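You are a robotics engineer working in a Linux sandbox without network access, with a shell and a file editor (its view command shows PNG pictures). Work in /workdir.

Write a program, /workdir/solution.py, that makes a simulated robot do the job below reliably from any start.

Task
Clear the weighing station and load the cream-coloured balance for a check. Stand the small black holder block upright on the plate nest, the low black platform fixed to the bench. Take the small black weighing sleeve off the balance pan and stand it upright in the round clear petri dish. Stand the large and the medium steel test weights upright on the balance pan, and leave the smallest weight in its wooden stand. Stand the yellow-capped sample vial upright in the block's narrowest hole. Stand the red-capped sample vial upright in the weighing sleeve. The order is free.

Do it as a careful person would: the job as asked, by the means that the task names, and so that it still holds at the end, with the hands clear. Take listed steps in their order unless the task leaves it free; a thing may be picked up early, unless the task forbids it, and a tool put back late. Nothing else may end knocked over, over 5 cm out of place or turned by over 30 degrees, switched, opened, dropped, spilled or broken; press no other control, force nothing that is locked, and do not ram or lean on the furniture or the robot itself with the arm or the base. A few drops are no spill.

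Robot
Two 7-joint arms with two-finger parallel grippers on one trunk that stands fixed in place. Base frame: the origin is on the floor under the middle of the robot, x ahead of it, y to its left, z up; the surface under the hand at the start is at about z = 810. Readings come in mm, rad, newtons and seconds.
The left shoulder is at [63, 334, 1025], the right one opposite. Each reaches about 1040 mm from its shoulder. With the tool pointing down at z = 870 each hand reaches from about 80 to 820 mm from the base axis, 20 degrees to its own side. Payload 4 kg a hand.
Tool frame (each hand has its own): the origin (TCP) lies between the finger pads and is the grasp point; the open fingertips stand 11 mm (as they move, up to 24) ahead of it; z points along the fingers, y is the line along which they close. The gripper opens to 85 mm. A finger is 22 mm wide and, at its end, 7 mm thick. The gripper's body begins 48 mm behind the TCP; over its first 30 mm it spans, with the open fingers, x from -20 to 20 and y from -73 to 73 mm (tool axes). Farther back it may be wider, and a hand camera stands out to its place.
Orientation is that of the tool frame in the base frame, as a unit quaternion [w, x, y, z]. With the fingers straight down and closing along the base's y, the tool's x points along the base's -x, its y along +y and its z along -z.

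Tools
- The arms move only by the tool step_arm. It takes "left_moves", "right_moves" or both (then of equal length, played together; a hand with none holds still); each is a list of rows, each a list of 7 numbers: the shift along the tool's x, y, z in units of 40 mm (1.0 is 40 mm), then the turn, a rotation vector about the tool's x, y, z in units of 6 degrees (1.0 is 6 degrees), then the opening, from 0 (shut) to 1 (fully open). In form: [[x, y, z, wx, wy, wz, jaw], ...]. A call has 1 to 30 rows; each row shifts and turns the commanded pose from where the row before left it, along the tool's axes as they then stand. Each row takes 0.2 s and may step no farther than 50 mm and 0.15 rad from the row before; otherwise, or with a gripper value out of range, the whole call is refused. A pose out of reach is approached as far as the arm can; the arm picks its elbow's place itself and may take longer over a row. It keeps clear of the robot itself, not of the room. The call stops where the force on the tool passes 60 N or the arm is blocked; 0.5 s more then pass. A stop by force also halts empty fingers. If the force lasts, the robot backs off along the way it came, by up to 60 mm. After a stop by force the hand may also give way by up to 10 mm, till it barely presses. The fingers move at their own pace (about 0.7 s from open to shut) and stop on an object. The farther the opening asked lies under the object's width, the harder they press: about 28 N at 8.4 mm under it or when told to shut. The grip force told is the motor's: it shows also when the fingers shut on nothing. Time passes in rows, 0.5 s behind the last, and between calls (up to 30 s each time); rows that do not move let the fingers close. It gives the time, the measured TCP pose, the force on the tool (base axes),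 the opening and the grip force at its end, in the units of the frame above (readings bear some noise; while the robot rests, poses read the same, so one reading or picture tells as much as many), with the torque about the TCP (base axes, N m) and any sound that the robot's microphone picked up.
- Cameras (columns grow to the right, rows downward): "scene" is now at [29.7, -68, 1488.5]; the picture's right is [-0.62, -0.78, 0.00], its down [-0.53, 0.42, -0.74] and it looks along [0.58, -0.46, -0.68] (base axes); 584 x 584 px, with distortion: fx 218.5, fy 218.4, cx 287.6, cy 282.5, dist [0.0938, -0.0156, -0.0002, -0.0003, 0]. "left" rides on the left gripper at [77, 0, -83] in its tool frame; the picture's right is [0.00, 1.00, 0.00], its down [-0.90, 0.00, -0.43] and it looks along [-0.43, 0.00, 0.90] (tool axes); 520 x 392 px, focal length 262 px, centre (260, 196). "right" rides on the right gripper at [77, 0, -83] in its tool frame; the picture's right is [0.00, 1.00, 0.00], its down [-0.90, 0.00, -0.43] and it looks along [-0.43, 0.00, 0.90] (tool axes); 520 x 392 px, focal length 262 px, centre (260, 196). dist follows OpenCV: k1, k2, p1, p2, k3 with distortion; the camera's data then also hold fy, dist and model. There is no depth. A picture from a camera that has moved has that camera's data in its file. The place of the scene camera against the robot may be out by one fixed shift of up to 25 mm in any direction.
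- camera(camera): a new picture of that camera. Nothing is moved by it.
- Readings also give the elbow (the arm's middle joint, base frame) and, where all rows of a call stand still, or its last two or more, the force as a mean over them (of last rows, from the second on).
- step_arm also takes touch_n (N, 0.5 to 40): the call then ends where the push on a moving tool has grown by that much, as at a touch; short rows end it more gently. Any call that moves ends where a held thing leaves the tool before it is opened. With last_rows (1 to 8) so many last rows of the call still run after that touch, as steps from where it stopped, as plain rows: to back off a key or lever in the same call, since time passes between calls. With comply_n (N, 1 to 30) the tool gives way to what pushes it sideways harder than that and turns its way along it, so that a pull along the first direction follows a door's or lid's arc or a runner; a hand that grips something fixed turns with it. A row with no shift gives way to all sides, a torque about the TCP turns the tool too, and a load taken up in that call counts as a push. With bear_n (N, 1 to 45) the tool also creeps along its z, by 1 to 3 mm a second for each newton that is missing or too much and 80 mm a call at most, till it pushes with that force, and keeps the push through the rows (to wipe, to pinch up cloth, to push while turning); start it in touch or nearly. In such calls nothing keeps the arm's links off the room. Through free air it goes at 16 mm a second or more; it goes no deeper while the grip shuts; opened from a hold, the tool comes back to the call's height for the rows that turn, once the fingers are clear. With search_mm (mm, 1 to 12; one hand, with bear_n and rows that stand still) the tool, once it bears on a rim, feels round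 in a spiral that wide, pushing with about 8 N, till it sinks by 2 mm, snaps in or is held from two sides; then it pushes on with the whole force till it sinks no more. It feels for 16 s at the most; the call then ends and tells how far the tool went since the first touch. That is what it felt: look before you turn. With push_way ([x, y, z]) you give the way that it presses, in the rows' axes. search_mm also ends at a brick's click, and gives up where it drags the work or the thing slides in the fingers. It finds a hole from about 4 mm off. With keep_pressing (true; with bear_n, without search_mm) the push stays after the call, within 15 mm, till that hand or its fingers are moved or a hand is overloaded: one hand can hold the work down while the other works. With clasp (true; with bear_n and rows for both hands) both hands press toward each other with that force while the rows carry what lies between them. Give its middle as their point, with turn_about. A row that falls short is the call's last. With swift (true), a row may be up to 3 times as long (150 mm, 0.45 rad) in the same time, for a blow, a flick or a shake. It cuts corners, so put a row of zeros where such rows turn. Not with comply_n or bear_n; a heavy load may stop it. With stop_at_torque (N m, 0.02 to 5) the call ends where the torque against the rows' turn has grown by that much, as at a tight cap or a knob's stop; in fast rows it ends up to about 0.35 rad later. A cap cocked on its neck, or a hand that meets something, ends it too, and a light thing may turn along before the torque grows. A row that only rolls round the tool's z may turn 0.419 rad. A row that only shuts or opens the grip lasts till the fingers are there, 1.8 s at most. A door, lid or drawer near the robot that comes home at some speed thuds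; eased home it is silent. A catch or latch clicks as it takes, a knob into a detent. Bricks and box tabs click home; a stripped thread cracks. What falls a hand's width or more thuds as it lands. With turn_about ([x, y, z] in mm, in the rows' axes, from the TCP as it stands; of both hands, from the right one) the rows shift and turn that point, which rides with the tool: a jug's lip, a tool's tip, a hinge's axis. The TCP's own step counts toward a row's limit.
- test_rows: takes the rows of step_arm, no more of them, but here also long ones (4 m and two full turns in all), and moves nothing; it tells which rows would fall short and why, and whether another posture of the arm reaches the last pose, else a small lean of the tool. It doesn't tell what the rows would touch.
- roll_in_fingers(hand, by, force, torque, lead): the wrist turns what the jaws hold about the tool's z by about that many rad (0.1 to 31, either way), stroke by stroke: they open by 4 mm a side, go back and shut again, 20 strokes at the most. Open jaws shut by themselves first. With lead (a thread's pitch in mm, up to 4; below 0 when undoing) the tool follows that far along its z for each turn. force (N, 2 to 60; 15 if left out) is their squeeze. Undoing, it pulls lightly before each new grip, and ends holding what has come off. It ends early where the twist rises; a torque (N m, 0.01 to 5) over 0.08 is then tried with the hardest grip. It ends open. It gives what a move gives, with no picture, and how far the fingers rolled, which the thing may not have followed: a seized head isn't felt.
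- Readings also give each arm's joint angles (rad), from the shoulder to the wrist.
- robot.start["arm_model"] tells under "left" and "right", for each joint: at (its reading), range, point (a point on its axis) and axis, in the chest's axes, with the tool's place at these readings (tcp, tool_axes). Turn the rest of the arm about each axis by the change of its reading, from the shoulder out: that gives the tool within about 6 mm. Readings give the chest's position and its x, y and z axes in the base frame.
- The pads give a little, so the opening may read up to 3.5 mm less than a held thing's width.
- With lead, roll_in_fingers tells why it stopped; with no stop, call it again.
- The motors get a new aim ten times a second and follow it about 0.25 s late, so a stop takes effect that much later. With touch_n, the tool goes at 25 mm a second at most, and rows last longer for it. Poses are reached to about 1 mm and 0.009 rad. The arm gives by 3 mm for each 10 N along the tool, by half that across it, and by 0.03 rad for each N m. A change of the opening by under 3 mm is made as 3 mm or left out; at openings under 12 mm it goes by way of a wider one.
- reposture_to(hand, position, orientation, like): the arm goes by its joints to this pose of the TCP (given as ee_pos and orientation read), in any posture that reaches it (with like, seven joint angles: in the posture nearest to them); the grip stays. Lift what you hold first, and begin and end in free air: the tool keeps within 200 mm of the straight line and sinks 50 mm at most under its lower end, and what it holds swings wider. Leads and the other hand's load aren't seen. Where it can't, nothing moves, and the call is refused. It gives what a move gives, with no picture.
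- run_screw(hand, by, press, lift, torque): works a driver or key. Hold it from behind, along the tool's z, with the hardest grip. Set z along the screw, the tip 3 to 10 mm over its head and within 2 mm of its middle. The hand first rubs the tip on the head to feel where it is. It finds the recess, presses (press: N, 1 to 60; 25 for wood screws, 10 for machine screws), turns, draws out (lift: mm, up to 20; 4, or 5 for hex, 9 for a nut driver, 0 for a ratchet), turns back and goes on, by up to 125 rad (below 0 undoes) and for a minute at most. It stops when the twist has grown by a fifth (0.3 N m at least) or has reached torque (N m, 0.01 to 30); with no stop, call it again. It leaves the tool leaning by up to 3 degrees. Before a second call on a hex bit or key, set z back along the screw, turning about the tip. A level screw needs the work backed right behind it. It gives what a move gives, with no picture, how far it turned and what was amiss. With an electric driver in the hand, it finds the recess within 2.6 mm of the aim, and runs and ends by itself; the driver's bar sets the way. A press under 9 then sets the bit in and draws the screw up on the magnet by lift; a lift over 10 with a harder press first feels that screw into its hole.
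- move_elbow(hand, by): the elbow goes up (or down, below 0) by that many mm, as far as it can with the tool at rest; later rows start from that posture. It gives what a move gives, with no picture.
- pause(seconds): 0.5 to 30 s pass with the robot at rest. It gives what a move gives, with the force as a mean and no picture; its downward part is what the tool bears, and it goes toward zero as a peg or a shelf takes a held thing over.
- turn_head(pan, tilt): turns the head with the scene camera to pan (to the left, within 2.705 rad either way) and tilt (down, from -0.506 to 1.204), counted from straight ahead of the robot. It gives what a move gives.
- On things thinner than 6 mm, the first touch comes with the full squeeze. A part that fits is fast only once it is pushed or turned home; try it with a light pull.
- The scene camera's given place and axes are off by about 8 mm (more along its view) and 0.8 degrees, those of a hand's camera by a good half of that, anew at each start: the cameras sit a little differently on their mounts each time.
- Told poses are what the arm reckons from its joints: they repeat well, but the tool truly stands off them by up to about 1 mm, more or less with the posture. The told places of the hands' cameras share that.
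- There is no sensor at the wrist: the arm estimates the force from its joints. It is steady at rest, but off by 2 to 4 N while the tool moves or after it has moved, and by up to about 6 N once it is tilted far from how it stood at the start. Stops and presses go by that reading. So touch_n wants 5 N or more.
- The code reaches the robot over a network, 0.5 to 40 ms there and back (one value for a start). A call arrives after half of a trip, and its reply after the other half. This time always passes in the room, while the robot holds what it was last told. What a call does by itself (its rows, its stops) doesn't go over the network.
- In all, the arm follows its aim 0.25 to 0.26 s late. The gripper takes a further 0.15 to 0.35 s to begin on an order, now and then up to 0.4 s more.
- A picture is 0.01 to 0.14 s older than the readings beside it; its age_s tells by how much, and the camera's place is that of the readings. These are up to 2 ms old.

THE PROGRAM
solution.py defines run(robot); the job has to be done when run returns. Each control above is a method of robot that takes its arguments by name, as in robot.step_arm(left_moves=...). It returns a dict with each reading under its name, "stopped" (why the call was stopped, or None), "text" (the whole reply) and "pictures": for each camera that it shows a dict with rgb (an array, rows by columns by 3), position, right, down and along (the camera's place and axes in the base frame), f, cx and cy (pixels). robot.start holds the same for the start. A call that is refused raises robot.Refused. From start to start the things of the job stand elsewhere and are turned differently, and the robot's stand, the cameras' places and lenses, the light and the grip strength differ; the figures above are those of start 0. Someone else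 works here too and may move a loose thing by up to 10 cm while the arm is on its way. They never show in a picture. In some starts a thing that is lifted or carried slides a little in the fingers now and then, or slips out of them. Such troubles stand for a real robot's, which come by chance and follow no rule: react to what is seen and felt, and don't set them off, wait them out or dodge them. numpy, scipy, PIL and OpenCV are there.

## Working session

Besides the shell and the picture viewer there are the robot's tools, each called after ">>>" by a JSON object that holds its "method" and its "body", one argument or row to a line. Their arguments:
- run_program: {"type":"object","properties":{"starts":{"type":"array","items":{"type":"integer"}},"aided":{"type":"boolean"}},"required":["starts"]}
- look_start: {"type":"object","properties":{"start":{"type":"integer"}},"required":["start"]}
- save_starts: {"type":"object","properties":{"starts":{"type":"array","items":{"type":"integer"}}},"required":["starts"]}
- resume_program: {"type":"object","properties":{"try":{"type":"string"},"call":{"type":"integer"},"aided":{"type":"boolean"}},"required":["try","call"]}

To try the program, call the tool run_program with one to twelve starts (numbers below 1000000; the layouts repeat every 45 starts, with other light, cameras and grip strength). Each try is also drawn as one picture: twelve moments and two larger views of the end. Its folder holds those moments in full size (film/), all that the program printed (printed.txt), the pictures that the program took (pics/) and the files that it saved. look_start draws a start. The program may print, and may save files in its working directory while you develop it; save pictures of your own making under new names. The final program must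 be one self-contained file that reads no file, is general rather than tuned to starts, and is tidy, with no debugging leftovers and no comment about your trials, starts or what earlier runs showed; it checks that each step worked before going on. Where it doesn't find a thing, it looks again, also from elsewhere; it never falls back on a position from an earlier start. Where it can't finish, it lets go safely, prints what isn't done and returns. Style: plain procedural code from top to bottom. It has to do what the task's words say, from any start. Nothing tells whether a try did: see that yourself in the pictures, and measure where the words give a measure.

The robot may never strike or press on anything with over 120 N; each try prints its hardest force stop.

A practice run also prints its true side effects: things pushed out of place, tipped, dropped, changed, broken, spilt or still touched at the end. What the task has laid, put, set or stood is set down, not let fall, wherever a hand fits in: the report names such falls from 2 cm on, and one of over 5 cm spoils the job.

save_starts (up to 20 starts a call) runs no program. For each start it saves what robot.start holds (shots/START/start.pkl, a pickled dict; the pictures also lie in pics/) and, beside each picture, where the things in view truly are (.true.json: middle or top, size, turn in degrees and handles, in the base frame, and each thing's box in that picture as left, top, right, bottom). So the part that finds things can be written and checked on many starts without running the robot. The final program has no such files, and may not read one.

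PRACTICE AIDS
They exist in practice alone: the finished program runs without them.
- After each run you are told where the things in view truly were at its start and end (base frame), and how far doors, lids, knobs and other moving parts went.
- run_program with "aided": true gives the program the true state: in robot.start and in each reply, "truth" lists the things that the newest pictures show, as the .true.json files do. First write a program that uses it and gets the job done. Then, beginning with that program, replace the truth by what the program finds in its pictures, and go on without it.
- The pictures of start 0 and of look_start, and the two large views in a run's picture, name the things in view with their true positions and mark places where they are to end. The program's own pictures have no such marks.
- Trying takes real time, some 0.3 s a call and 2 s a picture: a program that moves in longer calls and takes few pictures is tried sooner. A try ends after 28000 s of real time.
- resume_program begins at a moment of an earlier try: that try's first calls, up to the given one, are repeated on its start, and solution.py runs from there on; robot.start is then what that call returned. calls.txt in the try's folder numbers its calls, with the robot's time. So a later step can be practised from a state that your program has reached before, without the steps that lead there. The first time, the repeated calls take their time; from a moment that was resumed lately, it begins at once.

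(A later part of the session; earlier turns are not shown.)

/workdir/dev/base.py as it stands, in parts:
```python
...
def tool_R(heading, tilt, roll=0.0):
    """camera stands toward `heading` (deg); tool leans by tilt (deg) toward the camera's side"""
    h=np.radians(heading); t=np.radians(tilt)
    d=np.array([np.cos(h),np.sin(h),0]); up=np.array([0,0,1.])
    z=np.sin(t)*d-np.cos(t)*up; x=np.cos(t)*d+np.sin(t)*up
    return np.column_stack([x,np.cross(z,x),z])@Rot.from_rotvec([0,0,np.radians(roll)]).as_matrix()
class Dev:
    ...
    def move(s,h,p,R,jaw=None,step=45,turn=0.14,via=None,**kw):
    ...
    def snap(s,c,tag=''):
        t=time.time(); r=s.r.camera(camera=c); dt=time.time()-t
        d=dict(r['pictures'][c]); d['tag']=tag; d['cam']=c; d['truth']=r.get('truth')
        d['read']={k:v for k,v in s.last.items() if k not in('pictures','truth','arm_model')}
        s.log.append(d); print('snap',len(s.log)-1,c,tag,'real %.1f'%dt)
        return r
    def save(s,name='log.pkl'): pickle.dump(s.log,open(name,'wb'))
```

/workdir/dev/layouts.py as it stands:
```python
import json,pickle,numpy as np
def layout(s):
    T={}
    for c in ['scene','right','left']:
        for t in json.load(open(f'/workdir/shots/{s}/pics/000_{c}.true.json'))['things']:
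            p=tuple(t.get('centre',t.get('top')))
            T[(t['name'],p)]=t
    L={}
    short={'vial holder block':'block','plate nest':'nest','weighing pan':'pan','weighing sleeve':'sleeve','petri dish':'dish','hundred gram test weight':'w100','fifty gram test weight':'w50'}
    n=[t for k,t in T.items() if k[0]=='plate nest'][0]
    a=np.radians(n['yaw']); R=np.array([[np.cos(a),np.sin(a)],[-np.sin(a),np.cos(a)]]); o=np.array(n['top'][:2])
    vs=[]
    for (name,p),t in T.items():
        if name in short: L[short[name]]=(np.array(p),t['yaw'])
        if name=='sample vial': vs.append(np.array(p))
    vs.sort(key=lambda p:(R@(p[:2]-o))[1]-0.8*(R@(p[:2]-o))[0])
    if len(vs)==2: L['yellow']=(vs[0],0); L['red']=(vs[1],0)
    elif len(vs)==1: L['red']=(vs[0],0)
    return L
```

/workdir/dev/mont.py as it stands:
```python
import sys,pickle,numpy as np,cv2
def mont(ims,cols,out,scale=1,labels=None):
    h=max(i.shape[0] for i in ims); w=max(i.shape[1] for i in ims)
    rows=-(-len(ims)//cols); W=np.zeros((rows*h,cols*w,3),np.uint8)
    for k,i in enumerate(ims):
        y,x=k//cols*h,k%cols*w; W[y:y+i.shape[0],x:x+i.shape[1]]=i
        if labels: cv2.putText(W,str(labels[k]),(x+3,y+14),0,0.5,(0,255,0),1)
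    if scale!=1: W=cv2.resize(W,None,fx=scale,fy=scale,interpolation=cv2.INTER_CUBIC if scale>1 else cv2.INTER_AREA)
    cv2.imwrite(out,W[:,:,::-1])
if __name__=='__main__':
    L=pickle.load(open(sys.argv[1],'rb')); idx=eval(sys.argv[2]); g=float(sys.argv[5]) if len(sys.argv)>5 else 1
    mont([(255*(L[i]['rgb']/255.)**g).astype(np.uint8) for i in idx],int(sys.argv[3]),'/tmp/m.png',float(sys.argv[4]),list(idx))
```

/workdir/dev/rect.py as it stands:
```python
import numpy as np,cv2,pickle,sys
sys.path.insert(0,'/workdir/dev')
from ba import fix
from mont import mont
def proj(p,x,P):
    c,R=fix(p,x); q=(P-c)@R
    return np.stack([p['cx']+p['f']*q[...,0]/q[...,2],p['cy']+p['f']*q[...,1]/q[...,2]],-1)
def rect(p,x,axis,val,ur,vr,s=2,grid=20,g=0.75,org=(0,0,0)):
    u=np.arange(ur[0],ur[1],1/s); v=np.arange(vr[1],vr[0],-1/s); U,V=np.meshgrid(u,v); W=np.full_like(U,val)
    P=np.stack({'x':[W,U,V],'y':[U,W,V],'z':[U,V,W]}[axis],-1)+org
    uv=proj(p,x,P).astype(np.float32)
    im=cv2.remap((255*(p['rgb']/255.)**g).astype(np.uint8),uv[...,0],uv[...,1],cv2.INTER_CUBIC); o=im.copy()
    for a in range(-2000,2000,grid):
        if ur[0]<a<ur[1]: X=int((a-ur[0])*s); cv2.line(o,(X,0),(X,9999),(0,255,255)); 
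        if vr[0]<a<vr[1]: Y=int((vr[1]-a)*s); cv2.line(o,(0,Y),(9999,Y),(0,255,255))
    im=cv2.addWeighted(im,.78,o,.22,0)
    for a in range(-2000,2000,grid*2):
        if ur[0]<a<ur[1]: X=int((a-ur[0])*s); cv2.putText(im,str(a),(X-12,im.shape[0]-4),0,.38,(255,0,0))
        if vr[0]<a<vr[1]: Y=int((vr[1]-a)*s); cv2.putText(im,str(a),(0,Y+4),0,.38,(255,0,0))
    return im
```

```bash
cd /workdir; grep -E "settle|snap" runs/005_start0/printed.txt | head -24 | paste - -;  python3 dev/mont.py runs/005_start0/log.pkl "[1,2,4,5,6,7,8,9,10,11,12,13]" 3 1 0.75; cp /tmp/m.png /tmp/m1.png;  python3 dev/mont.py runs/005_start0/log.pkl "[14,15,16,17,18,19,20,21,22]" 3 1 0.75
```

```text
  settle [ 0.1 -0.1 -0.2] F [-0.3, 0.9, -0.1] gap 85.2 0.1	snap 0 right w50 real 0.5
  settle [0.  0.  0.1] F [0.8, -0.7, 1.2] gap 43.2 0.1	snap 1 right w50 real 0.5
  settle [-0.1 -0.2  0.8] F [0.2, 0.5, -0.1] gap 43.2 0.1	snap 2 right w50 real 0.3
  settle [-0.4 -0.2  0.1] F [0.6, -0.3, 1.6] gap 34.1 0.0	snap 3 right w100 real 0.3
  settle [-0.1  0.   0. ] F [0.0, 0.6, -0.8] gap 34.1 0.1	snap 4 right red real 0.3
  settle [0.4 0.4 0.1] F [0.1, 0.8, 0.3] gap 34.1 0.0	snap 5 right red real 0.3
  settle [0. 0. 0.] F [0.1, 0.7, 0.5] gap 14.4 25.2	snap 6 right red grip real 0.3
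  settle [0.1 0.  0.3] F [0.6, 2.0, -0.9] gap 14.4 24.7	snap 7 right red held real 0.4
  settle [0.  0.  0.2] F [-0.1, 0.3, 1.3] gap 14.4 25.0	snap 8 right held real 0.4
  settle [0.  0.2 0.1] F [0.3, -0.6, 0.7] gap 14.4 25.2	snap 9 right held down real 0.3
  settle [0. 0. 0.] F [0.3, -0.6, 0.7] gap 38.4 0.0	snap 10 right released real 0.3
  settle [0. 0. 0.] F [0.1, 0.9, -2.4] gap 85.2 0.1	snap 11 right side real 0.3
```

View /tmp/m1.png

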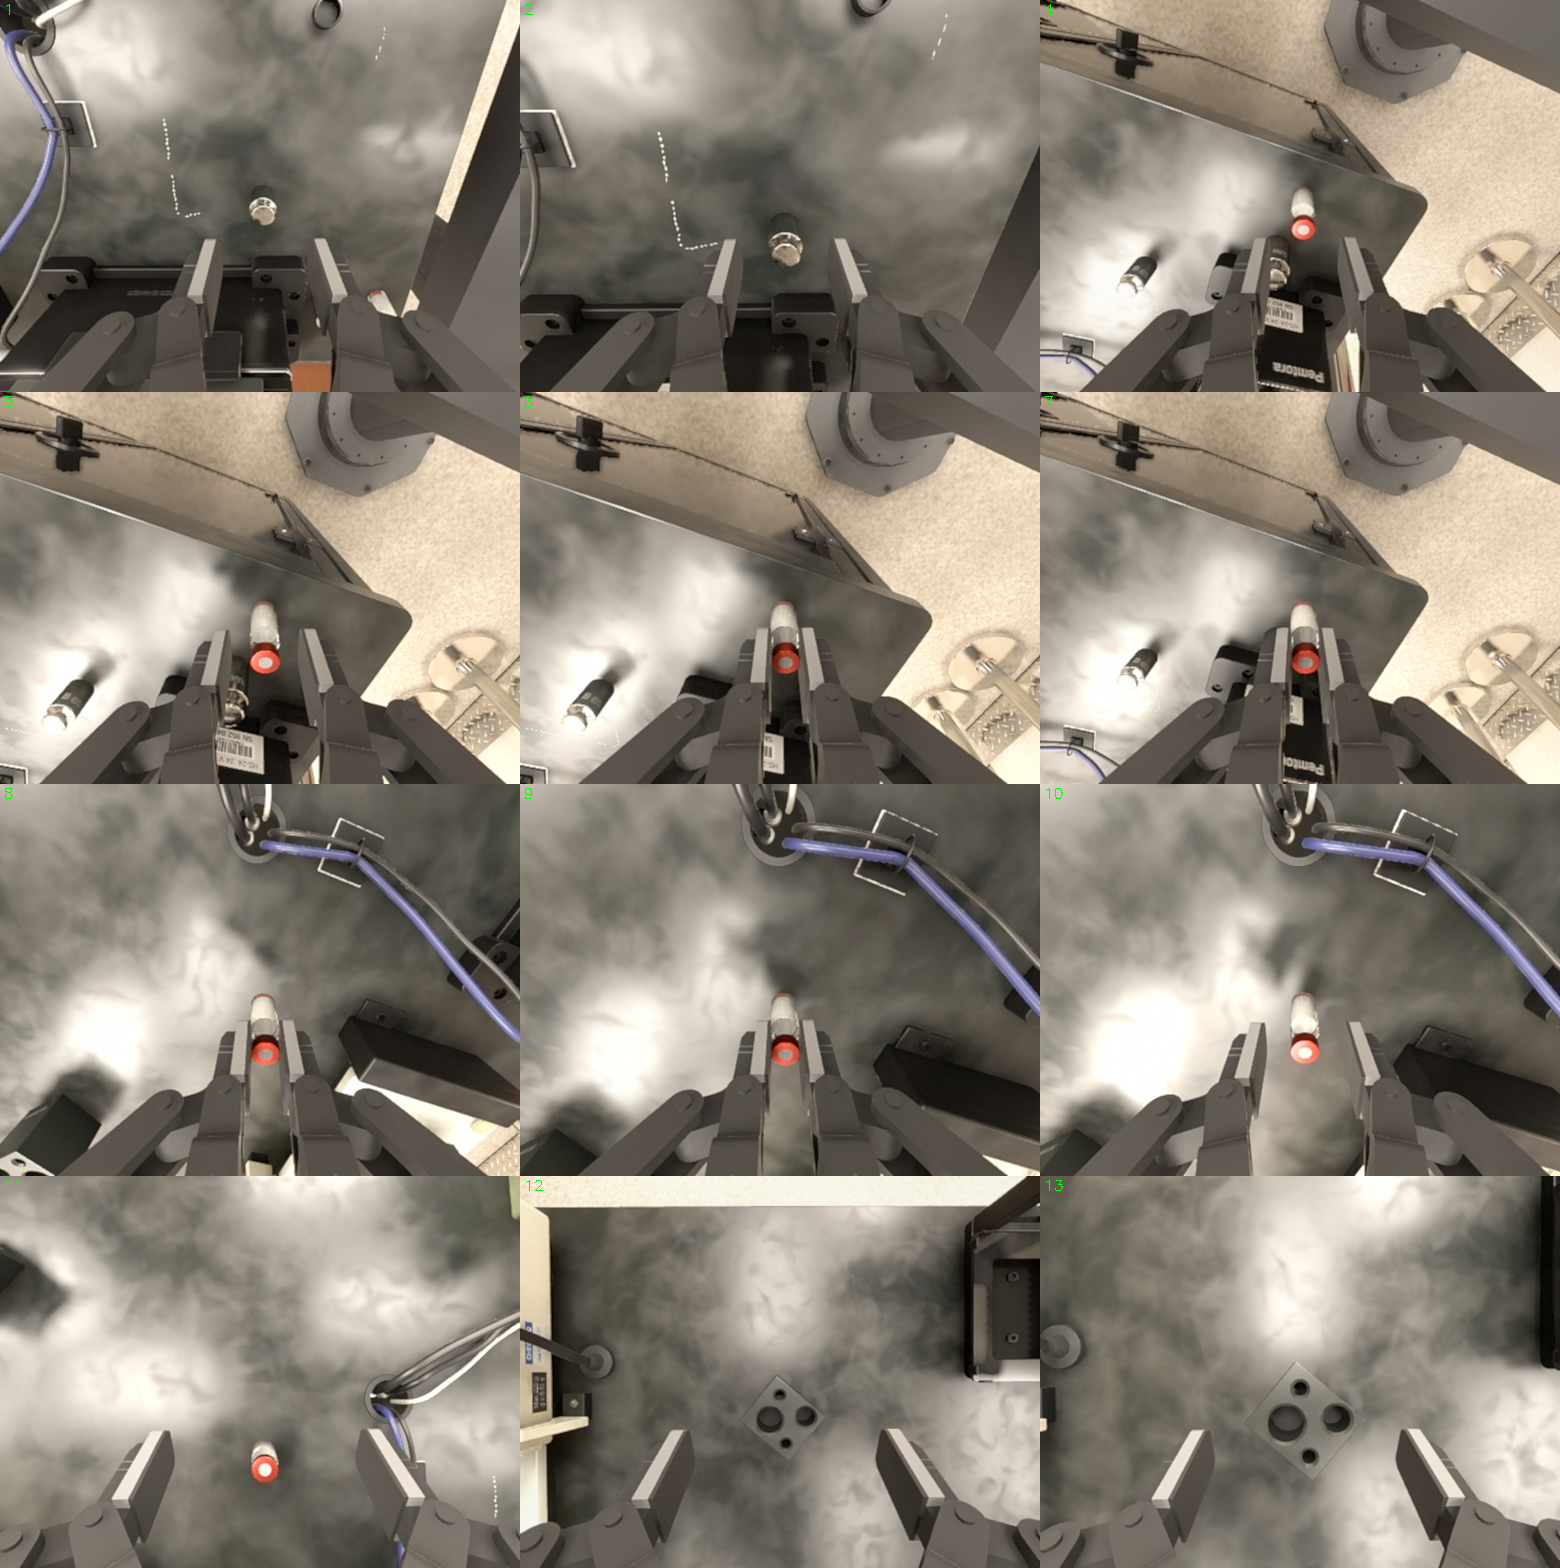

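View /tmp/m.png

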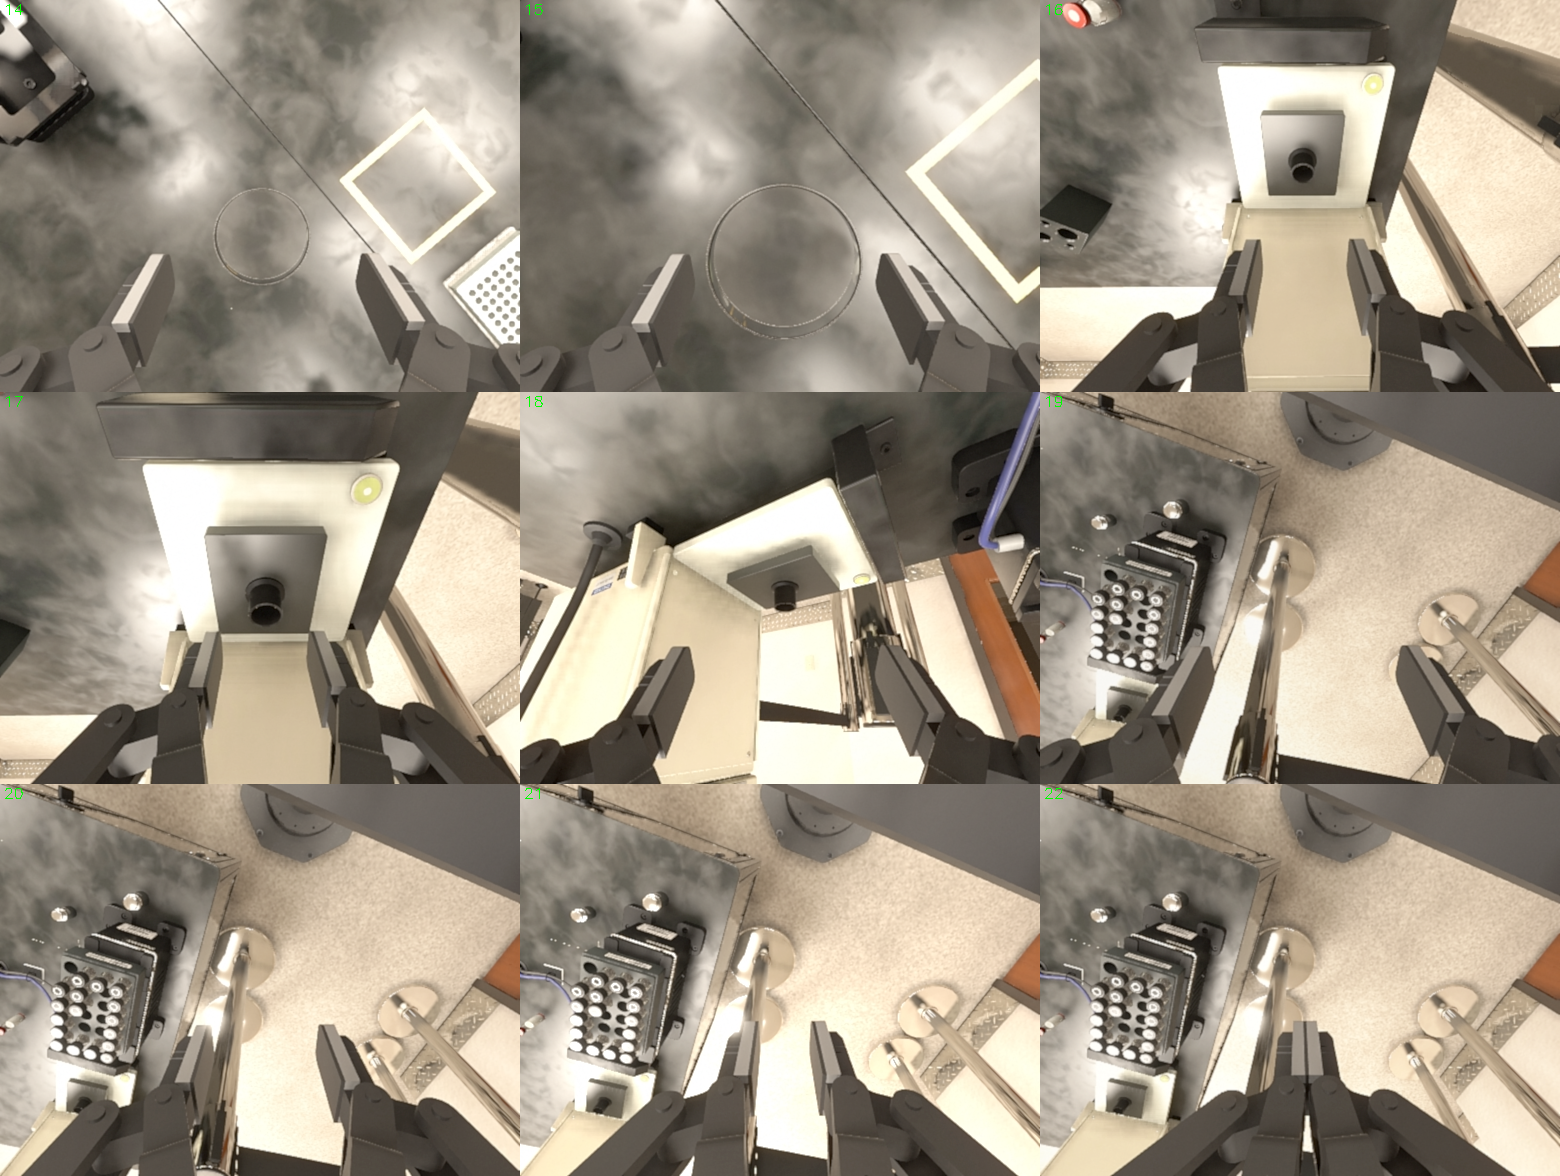

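```bash
cd /workdir; cat > /tmp/v.py <<'E'
import sys; sys.path.insert(0,'/workdir/dev')
from rect import *
L=pickle.load(open('runs/005_start0/log.pkl','rb')); x=np.array([-2.47,-4.34,-3.59,*np.radians([-.136,.305,.348])])
def crop(i,u,v,h=45,s=5): return cv2.resize((255*(L[i]['rgb'][v-h:v+h,u-h:u+h]/255.)**.7).astype(np.uint8),None,fx=s,fy=s,interpolation=cv2.INTER_CUBIC)
ims=[rect(L[13],x,'z',863,(-45,45),(-45,45),s=5,grid=5,org=(845,-528,0),g=.6),
 rect(L[15],x,'z',822,(-45,45),(-45,45),s=5,grid=5,org=(672,-815,0)),
 rect(L[17],x,'z',890,(-25,25),(-25,25),s=9,grid=5,org=(742,-253,0),g=.5),
 crop(17,265,210),crop(18,265,195),crop(2,265,240),crop(5,75,310),crop(8,265,245),crop(10,265,245)]
mont(ims,3,'/tmp/m.png')
E
python3 /tmp/v.py
```

```text
(no output)
```

View /tmp/m.png

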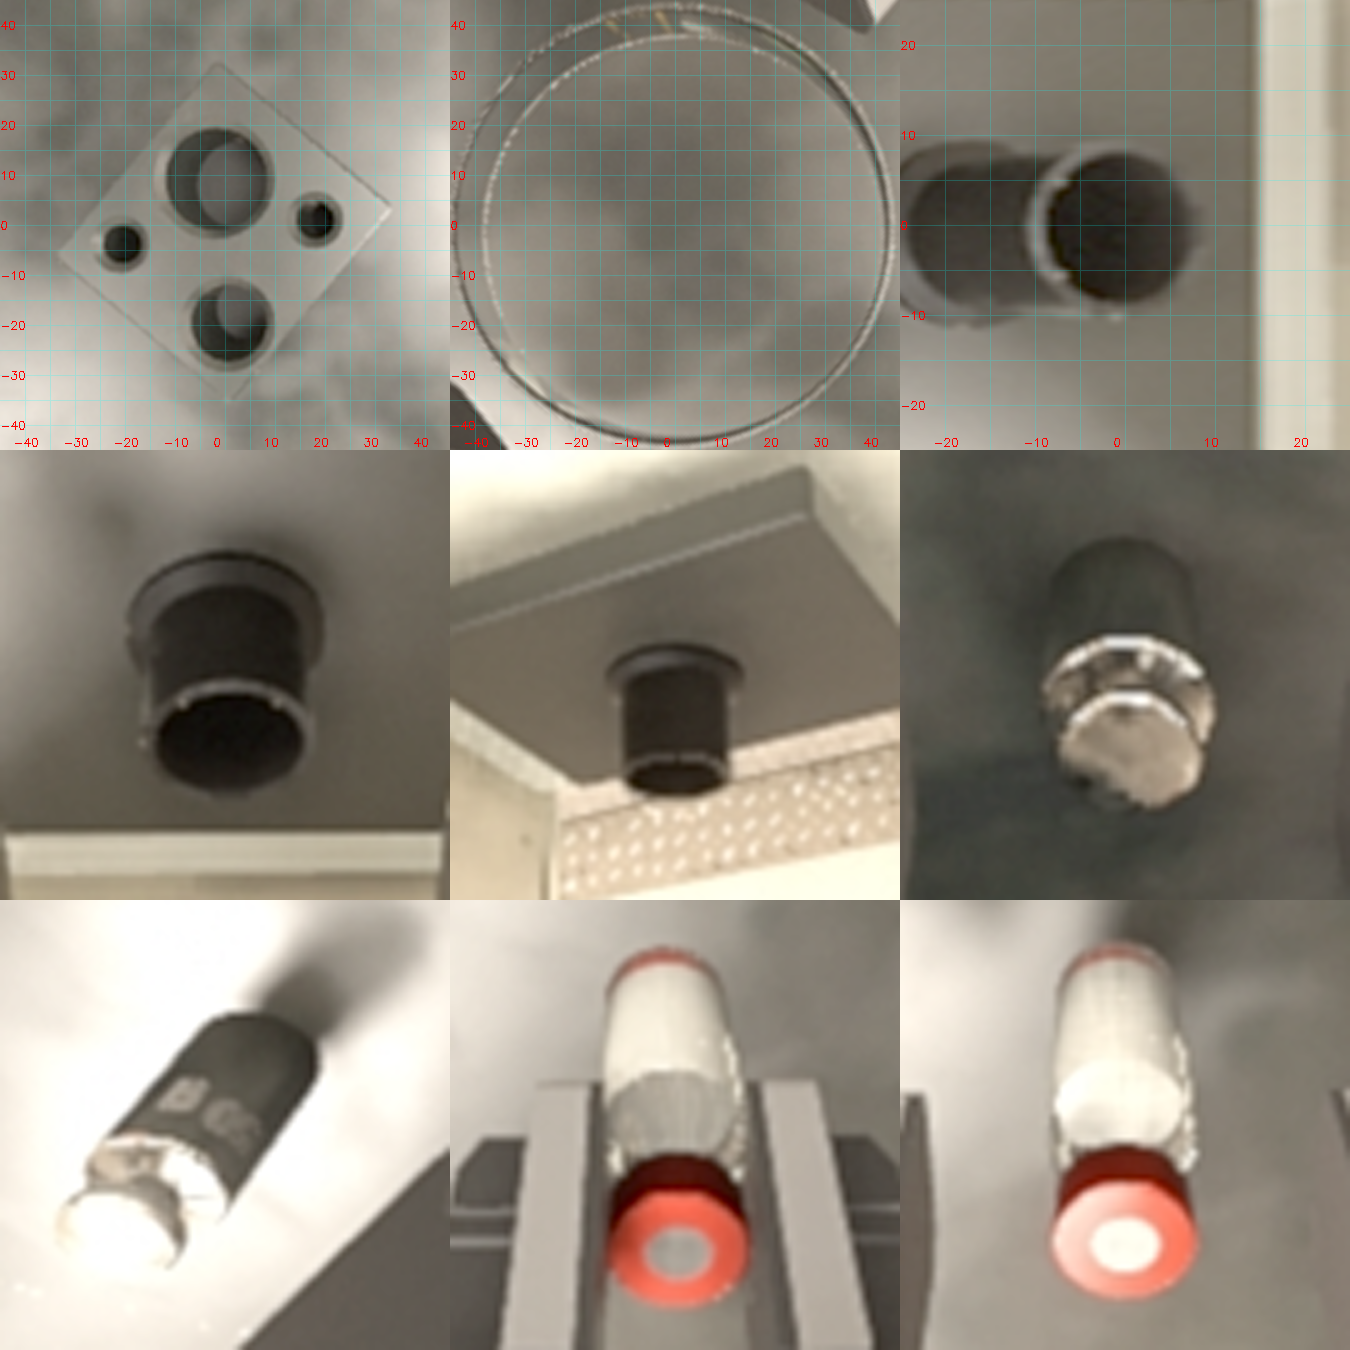

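```bash
cd /workdir
cat dev/base.py > solution.py; cat >> solution.py <<'E'

def run(robot):
    d=Dev(robot); h='right'
    def look(p,R,tag,jaw=None):
        d.move(h,p,R,jaw); d.last=robot.pause(seconds=0.5); d.snap(h,tag)
    d.move('left',[450,0,1200],tool_R(180,0)); d.move('left',[400,300,1100],tool_R(180,0))
    d.move('left',[400,300,1100],tool_R(90,0));d.move('left',[400,300,1100],tool_R(0,0))
    d.move(h,[400,-450,1200],tool_R(270,0))
    R=tool_R(270,-65)
    for hd,j in [(0,1),(90,1),(90,.45),(90,.17),(0,.17),(-90,.17)]:
        d.move('left',[400,300,1100],tool_R(hd,0),j); look([400,30,1230],R,'hand')
    d.snap('scene')
    d.move(h,[400,-450,1200],tool_R(270,0)); d.move(h,[400,-450,1150],tool_R(360,20))
    for p,hd,t in [([300,-450,1100],360,30),([300,-250,1100],360,30),([480,-180,1100],380,30),([500,-350,1050],360,30),([480,-380,1000],400,60),([450,-500,1050],310,60),([600,-550,1000],340,70),([700,-600,1100],340,45),([600,-850,1100],320,35),([400,-850,1100],300,30),([200,-750,1100],290,30),([420,-720,1020],310,30),([600,-720,1000],300,0),([350,-650,1100],320,25),([300,-200,1150],400,60),([550,-100,1200],400,50)]:
        look(p,tool_R(hd,t),'fix',1)
    d.save()
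E
```

```text
(no output)
```

>>> {"method": "run_program", "body": {
  "starts": [0]
}}

```text
start 0: the program ran to its end; ended at 95 s after 80 calls; force stops 0; side effects: none; picture: runs/006_start0/film.png
truly, at the start (base frame, mm): vial holder block middle [845.0, -528.0, 836.0], turned 140.0 degrees; plate nest top [447.0, -716.0, 839.0], turned 0.0 degrees; weighing sleeve top [742.0, -253.0, 871.0], turned 0.0 degrees; petri dish top [672.0, -815.0, 814.0], turned 111.0 degrees; hundred gram test weight middle [365.0, -231.0, 829.0], turned -79.0 degrees; weighing pan top [742.0, -253.0, 868.0], turned 0.0 degrees; fifty gram test weight middle [419.0, -327.0, 825.0], turned -111.0 degrees; sample vial middle [408.0, -771.0, 833.0], turned -64.0 degrees; holder block narrow hole top [846.0, -546.0, 835.0], turned 140.0 degrees; sample vial middle [316.0, -227.0, 833.0], turned 104.0 degrees; vial cap middle [534.0, -193.0, 946.0], turned -114.0 degrees; vial cap middle [514.0, -193.0, 946.0], turned -89.0 degrees; vial cap middle [494.0, -193.0, 946.0], turned -58.0 degrees; vial cap middle [474.0, -193.0, 946.0], turned -53.0 degrees; vial cap middle [534.0, -213.0, 946.0], turned -136.0 degrees; glass vial middle [534.0, -193.0, 926.0], turned -114.0 degrees
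truly, at the end (base frame, mm): vial holder block middle [845.0, -528.0, 836.0], turned 140.0 degrees; plate nest top [447.0, -716.0, 839.0], turned 0.0 degrees; weighing sleeve top [742.0, -253.0, 871.0], turned 0.0 degrees; petri dish top [672.0, -815.0, 814.0], turned 111.0 degrees; hundred gram test weight middle [365.0, -231.0, 829.0], turned -79.0 degrees; weighing pan top [742.0, -253.0, 868.0], turned 0.0 degrees; fifty gram test weight middle [419.0, -327.0, 825.0], turned -111.0 degrees; sample vial middle [408.0, -771.0, 833.0], turned -64.0 degrees; holder block narrow hole top [846.0, -546.0, 835.0], turned 140.0 degrees; sample vial middle [316.0, -227.0, 833.0], turned 104.0 degrees; vial cap middle [534.0, -193.0, 946.0], turned -114.0 degrees; vial cap middle [514.0, -193.0, 946.0], turned -89.0 degrees; vial cap middle [494.0, -193.0, 946.0], turned -58.0 degrees; vial cap middle [534.0, -213.0, 946.0], turned -136.0 degrees; vial cap middle [474.0, -193.0, 946.0], turned -53.0 degrees; vial cap middle [454.0, -193.0, 946.0], turned 165.0 degrees
truly, parts that move: rear clamp jaw slides from -1 (shut) to 3 (open) mm: -1.1 at the start, -1.1 to -1.1 on the way, -1.1 at the end; front clamp jaw slides from -1 (shut) to 3 (open) mm: -1.1 at the start, -1.1 to -1.1 on the way, -1.1 at the end; shaker run key slides from 0 (shut) to 2 (open) mm: -0 at the start, -0 to -0 on the way, -0 at the end; shaker heat dial turns from -60 (shut) to 60 (open) degrees: -60 at the start, -60 to -60 on the way, -60 at the end; emergency stop slides from 0 (shut) to 6 (open) mm: 0 at the start, 0 to 0 on the way, 0 at the end; clamp valve turns from 0 (shut) to 90 (open) degrees: 0 at the start, 0 to 0 on the way, 0 at the end; air pump switch turns from 0 (shut)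 to 90 (open) degrees: 0 at the start, 0 to 0 on the way, 0 at the end
 1000.] err [ 0.  -0.2 -0.2] [-0.    -0.004 -0.006] t 55.2 real 1.8 None q [-1.569, 0.595, -1.063, 2.211, -1.028, 0.592, 2.238] elbow [52.0, -560.9, 1376.2] []
snap 11 right fix real 0.4
move right [ 450. -500. 1050.] err [ 18.   68.1 -28.2] [ 0.785 -0.006 -0.451] t 58.8 real 1.8 None q [-1.906, 0.307, -1.447, 2.527, -2.471, 0.401, 3.037] elbow [10.1, -441.1, 1427.9] []
snap 12 right fix real 0.4
move right [ 600. -550. 1000.] err [-0.7 -0.6 -0.2] [-0.002  0.006 -0.001] t 62.8 real 1.9 None q [-0.326, 0.463, 0.131, 2.346, -3.002, 0.899, 3.032] elbow [237.0, -396.0, 1401.0] []
snap 13 right fix real 0.3
move right [ 700. -600. 1100.] err [-0.7 -1.   0.7] [-0.001  0.003 -0.003] t 66.2 real 1.8 None q [-0.836, 0.511, -0.668, 1.417, -2.555, -0.562, 2.775] elbow [191.0, -484.8, 1394.0] []
snap 14 right fix real 0.4
move right [ 600. -850. 1100.] err [-0.6  0.3  2. ] [0.002 0.    0.   ] t 69.7 real 1.4 None q [-1.1, 0.77, -0.806, 0.901, -2.482, -1.042, 2.909] elbow [185.1, -590.8, 1330.1] []
snap 15 right fix real 0.3
move right [ 400. -850. 1100.] err [-1.  1.  2.] [-0.003  0.006  0.003] t 72.2 real 0.8 None q [-1.478, 0.494, -0.843, 1.332, -2.545, -0.988, 2.672] elbow [71.1, -525.1, 1397.2] []
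snap 16 right fix real 0.3
move right [ 200. -750. 1100.] err [0.2 1.2 1.2] [-0.004  0.006 -0.003] t 76.8 real 2.5 None q [-2.489, 0.599, -1.918, 1.84, -2.201, -1.159, 2.32] elbow [-132.9, -460.0, 1375.9] []
snap 17 right fix real 0.3
move right [ 420. -720. 1020.] err [-0.5 -0.1  1.5] [-0.003  0.002  0.001] t 80.2 real 1.3 None q [-1.705, 0.651, -1.447, 1.792, -2.032, -0.977, 2.178] elbow [16.1, -576.0, 1363.0] []
snap 18 right fix real 0.4
move right [ 600. -720. 1000.] err [-1.3  0.3  1.5] [ 0.001  0.006 -0.002] t 83.3 real 1.3 None q [-0.764, 1.107, -1.098, 0.354, -2.162, -1.848, 2.532] elbow [324.0, -595.0, 1218.0] []
snap 19 right fix real 0.3
move right [ 350. -650. 1100.] err [-1.1  1.   0.1] [-0.004  0.005 -0.002] t 86.8 real 1.9 None q [-2.068, 0.606, -1.888, 1.775, -2.314, -1.213, 2.52] elbow [-64.1, -529.9, 1374.0] []
snap 20 right fix real 0.4
move right [ 300. -200. 1150.] err [-0.8  0.7 -1.1] [-0.005 -0.002 -0.002] t 90.6 real 1.9 None q [-1.911, 0.922, -2.819, 2.396, -2.428, -0.67, 2.613] elbow [-68.1, -638.8, 1281.1] []
snap 21 right fix real 0.4
move right [ 550. -100. 1200.] err [-0.2  0.9 -0.7] [ 0.003 -0.006  0.   ] t 93.6 real 1.6 None q [-0.913, 0.506, -1.759, 1.672, -2.45, -0.724, 2.882] elbow [171.1, -495.0, 1395.9] []
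snap 22 right fix real 0.5
```

```bash
cd /workdir; cat > /tmp/v.py <<'E'
import sys; sys.path.insert(0,'/workdir/dev')
from rect import *
from ba import calib
L=pickle.load(open('runs/006_start0/log.pkl','rb')); x=np.array([-2.47,-4.34,-3.59,*np.radians([-.136,.305,.348])])
mont([rect(L[i],x,'y',0,(-110,130),(-40,340),s=2,grid=10,org=L[i]['read']['left_ee_pos'],g=.55) for i in range(6)],3,'/tmp/m.png')
print([ (L[i]['read']['left_ee_pos'],L[i]['read']['left_finger_gap']) for i in range(6)], L[0]['position'])
E
python3 /tmp/v.py
```

```text
[([398.4, 298.7, 1099.1], 85.2), ([398.5, 298.5, 1098.7], 85.2), ([398.5, 298.5, 1098.7], 38.4), ([398.5, 298.5, 1098.7], 14.4), ([398.6, 298.2, 1098.7], 14.4), ([398.1, 298.1, 1097.6], 14.4)] [ 399.8  -78.4 1195. ]
```

View /tmp/m.png

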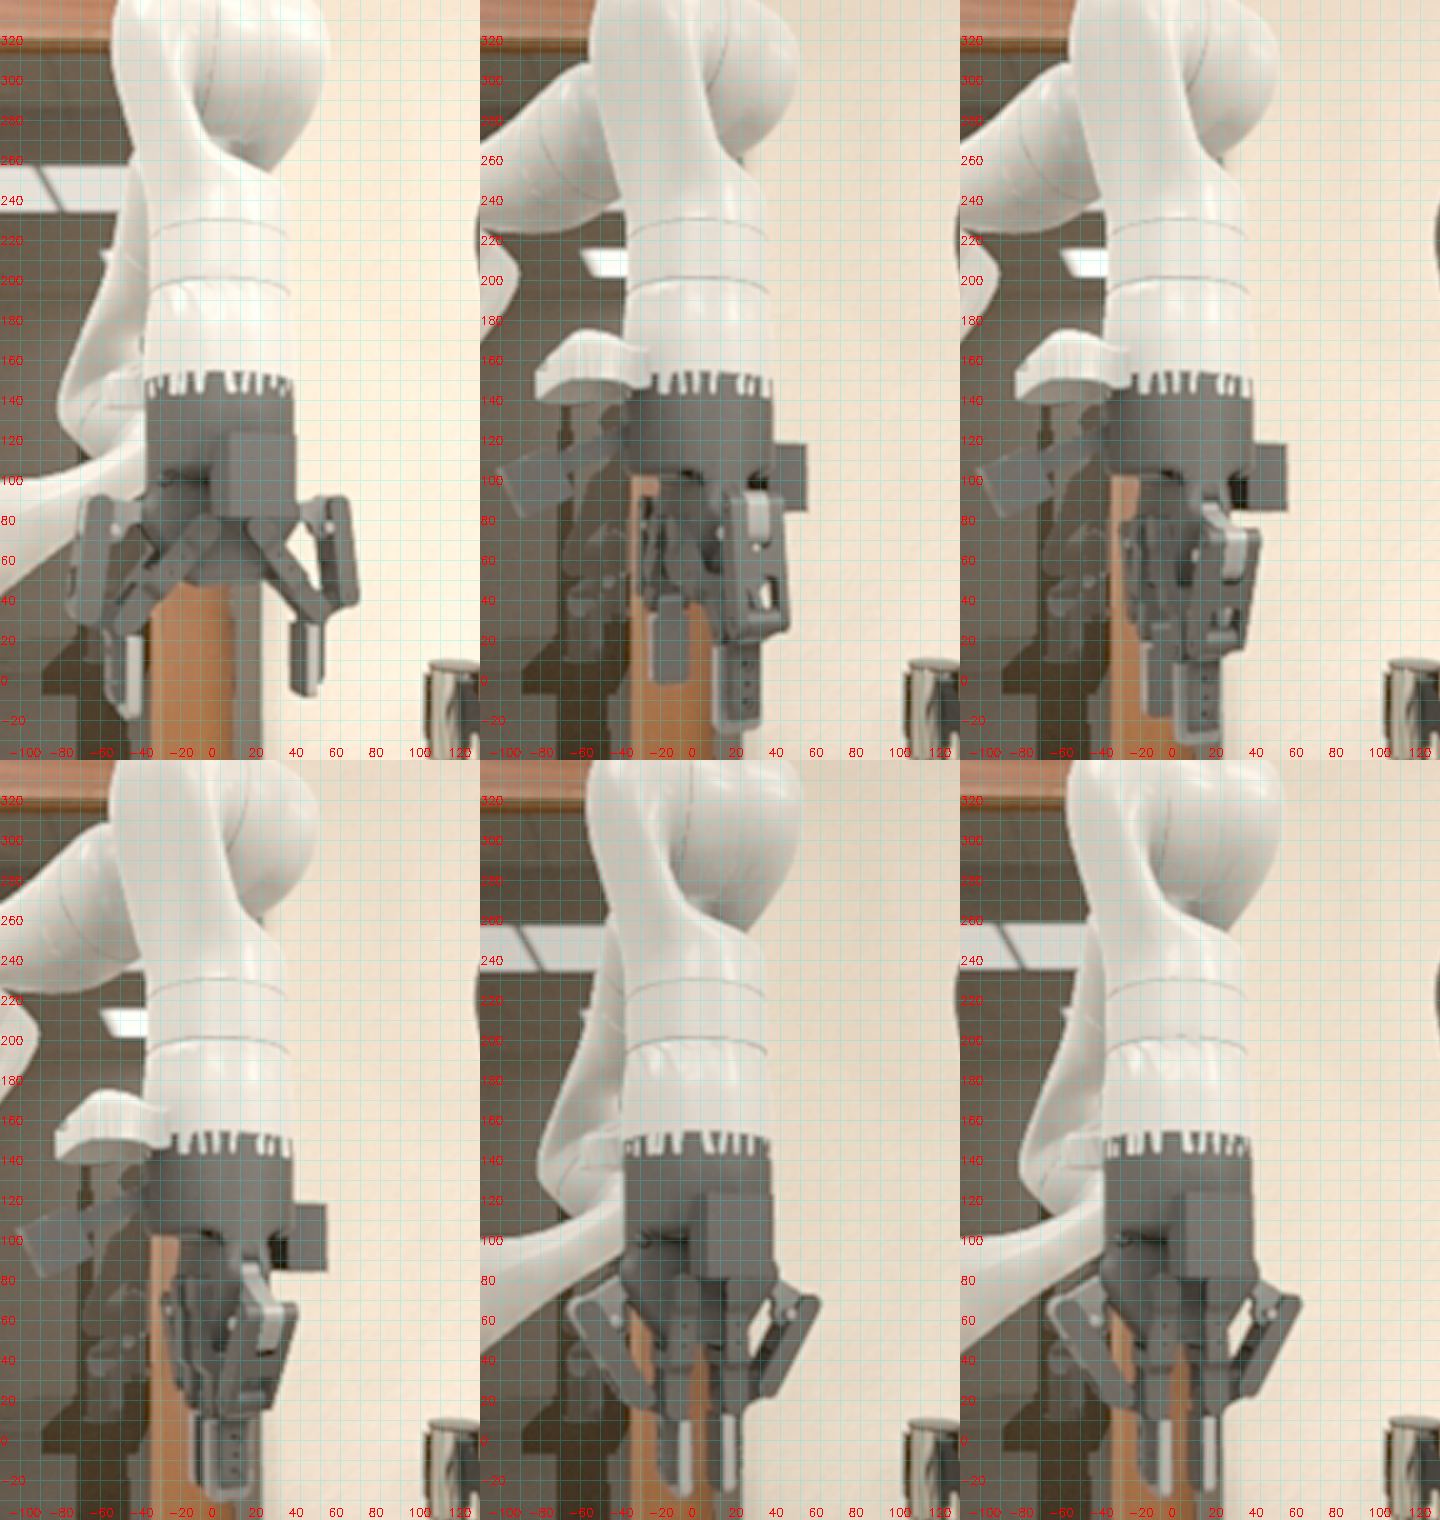

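```bash
cd /workdir; cat > /tmp/v.py <<'E'
import sys; sys.path.insert(0,'/workdir/dev')
from rect import *
from scipy.spatial.transform import Rotation as Rot
L=pickle.load(open('runs/006_start0/log.pkl','rb'))
for i in range(6): print(np.round(Rot.from_quat(np.roll(L[i]['read']['left_orientation'],-1)).as_matrix()[:,0],2))
E
python3 /tmp/v.py; python3 dev/mont.py runs/006_start0/log.pkl "[7,8,9,10,11,12,13,14,15,16,17,18,19,20,21,22]" 4 0.8 0.75
```

```text
[-0.37  0.93  0.  ]
[-0.93 -0.37 -0.  ]
[-0.93 -0.37 -0.  ]
[-0.93 -0.37 -0.  ]
[-0.37  0.93 -0.  ]
[-0.36  0.93 -0.  ]
```

View /tmp/m.png

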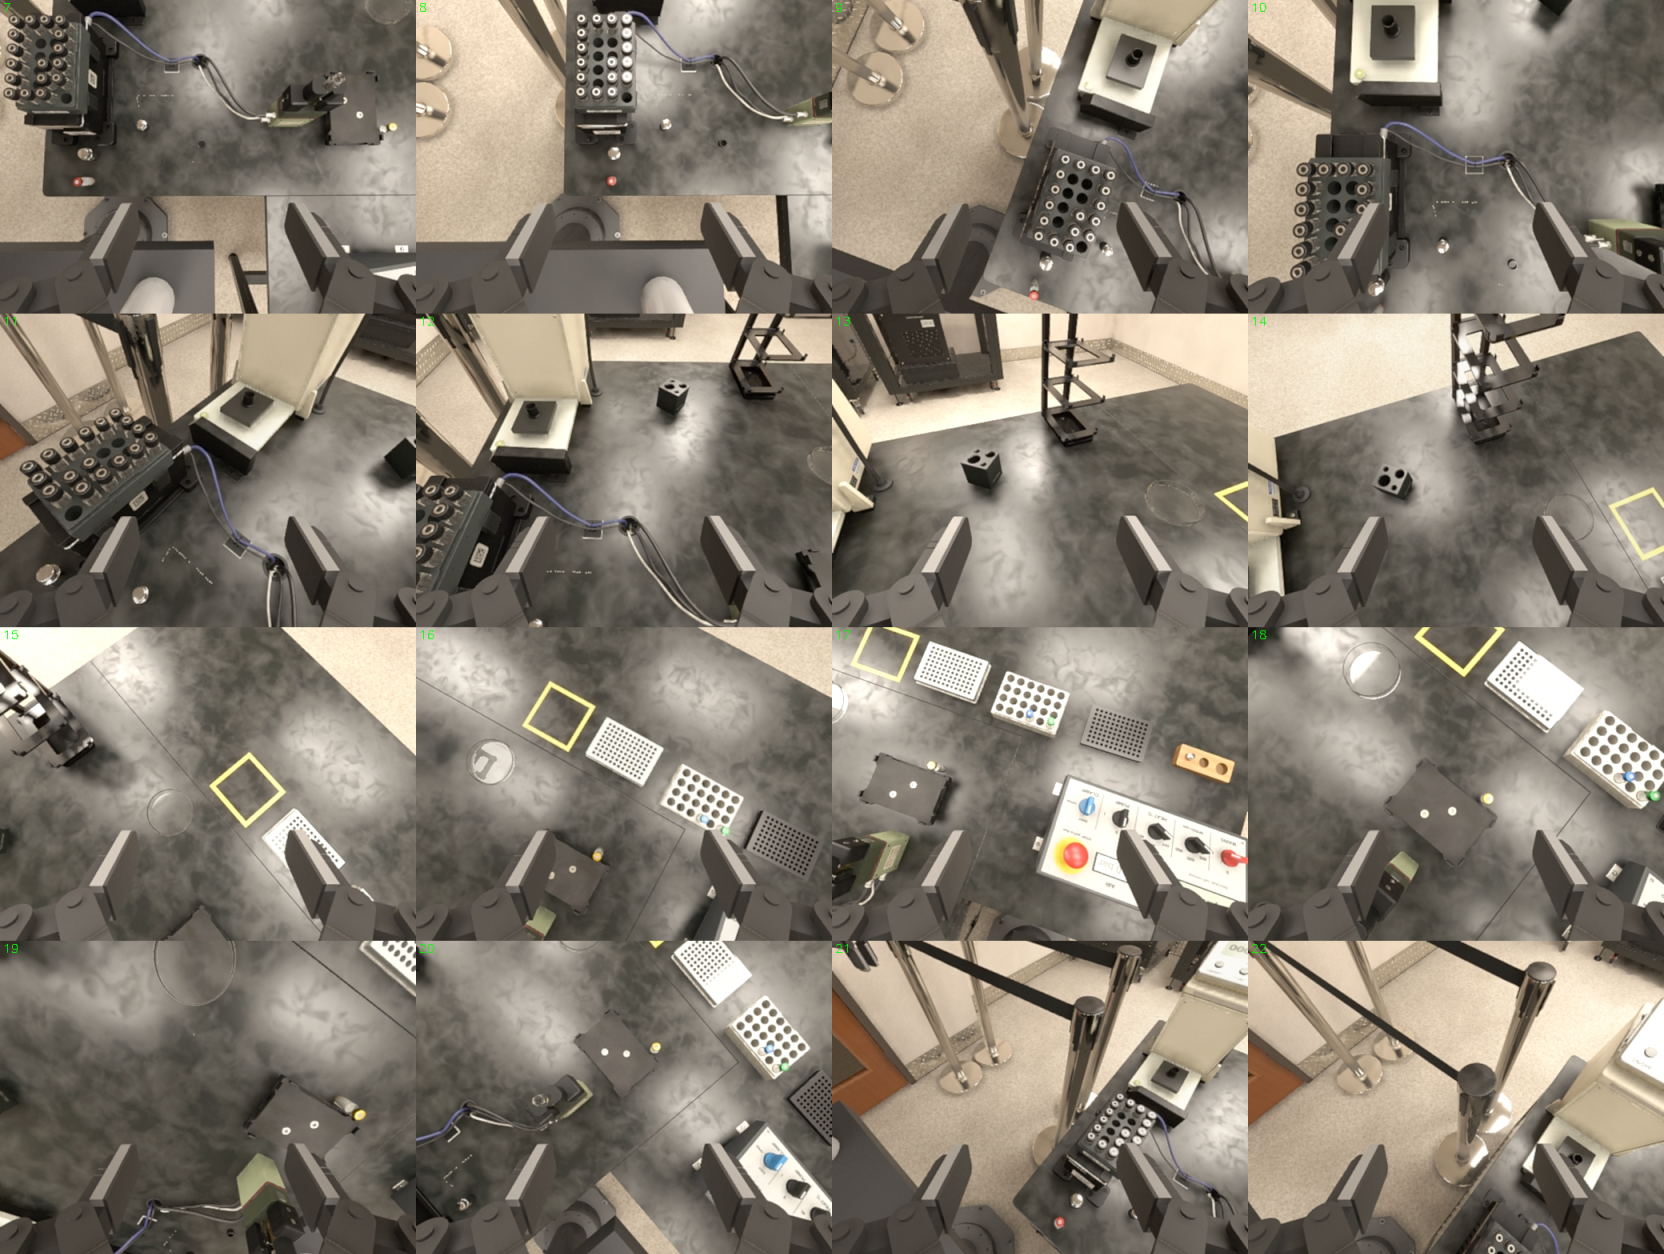

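```bash
cd /workdir; cat > /tmp/v.py <<'E'
import sys; sys.path.insert(0,'/workdir/dev')
from rect import *
A=pickle.load(open('runs/004_start0/log.pkl','rb'));L=pickle.load(open('runs/006_start0/log.pkl','rb')); x=np.array([-2.47,-4.34,-3.59,*np.radians([-.136,.305,.348])])
O=(446.5,-716,0)
ims=[rect(L[8],x,'z',810,(-200,240),(280,620),org=O),rect(L[17],x,'z',815,(-320,280),(-360,100),s=1.45,org=O),
rect(A[6],x,'y',448,(-120,320),(790,1130),org=O),rect(L[18],x,'z',839,(-110,110),(-80,90),s=4,grid=10,org=O)]
mont(ims,2,'/tmp/m.png')
E
python3 /tmp/v.py
```

```text
(no output)
```

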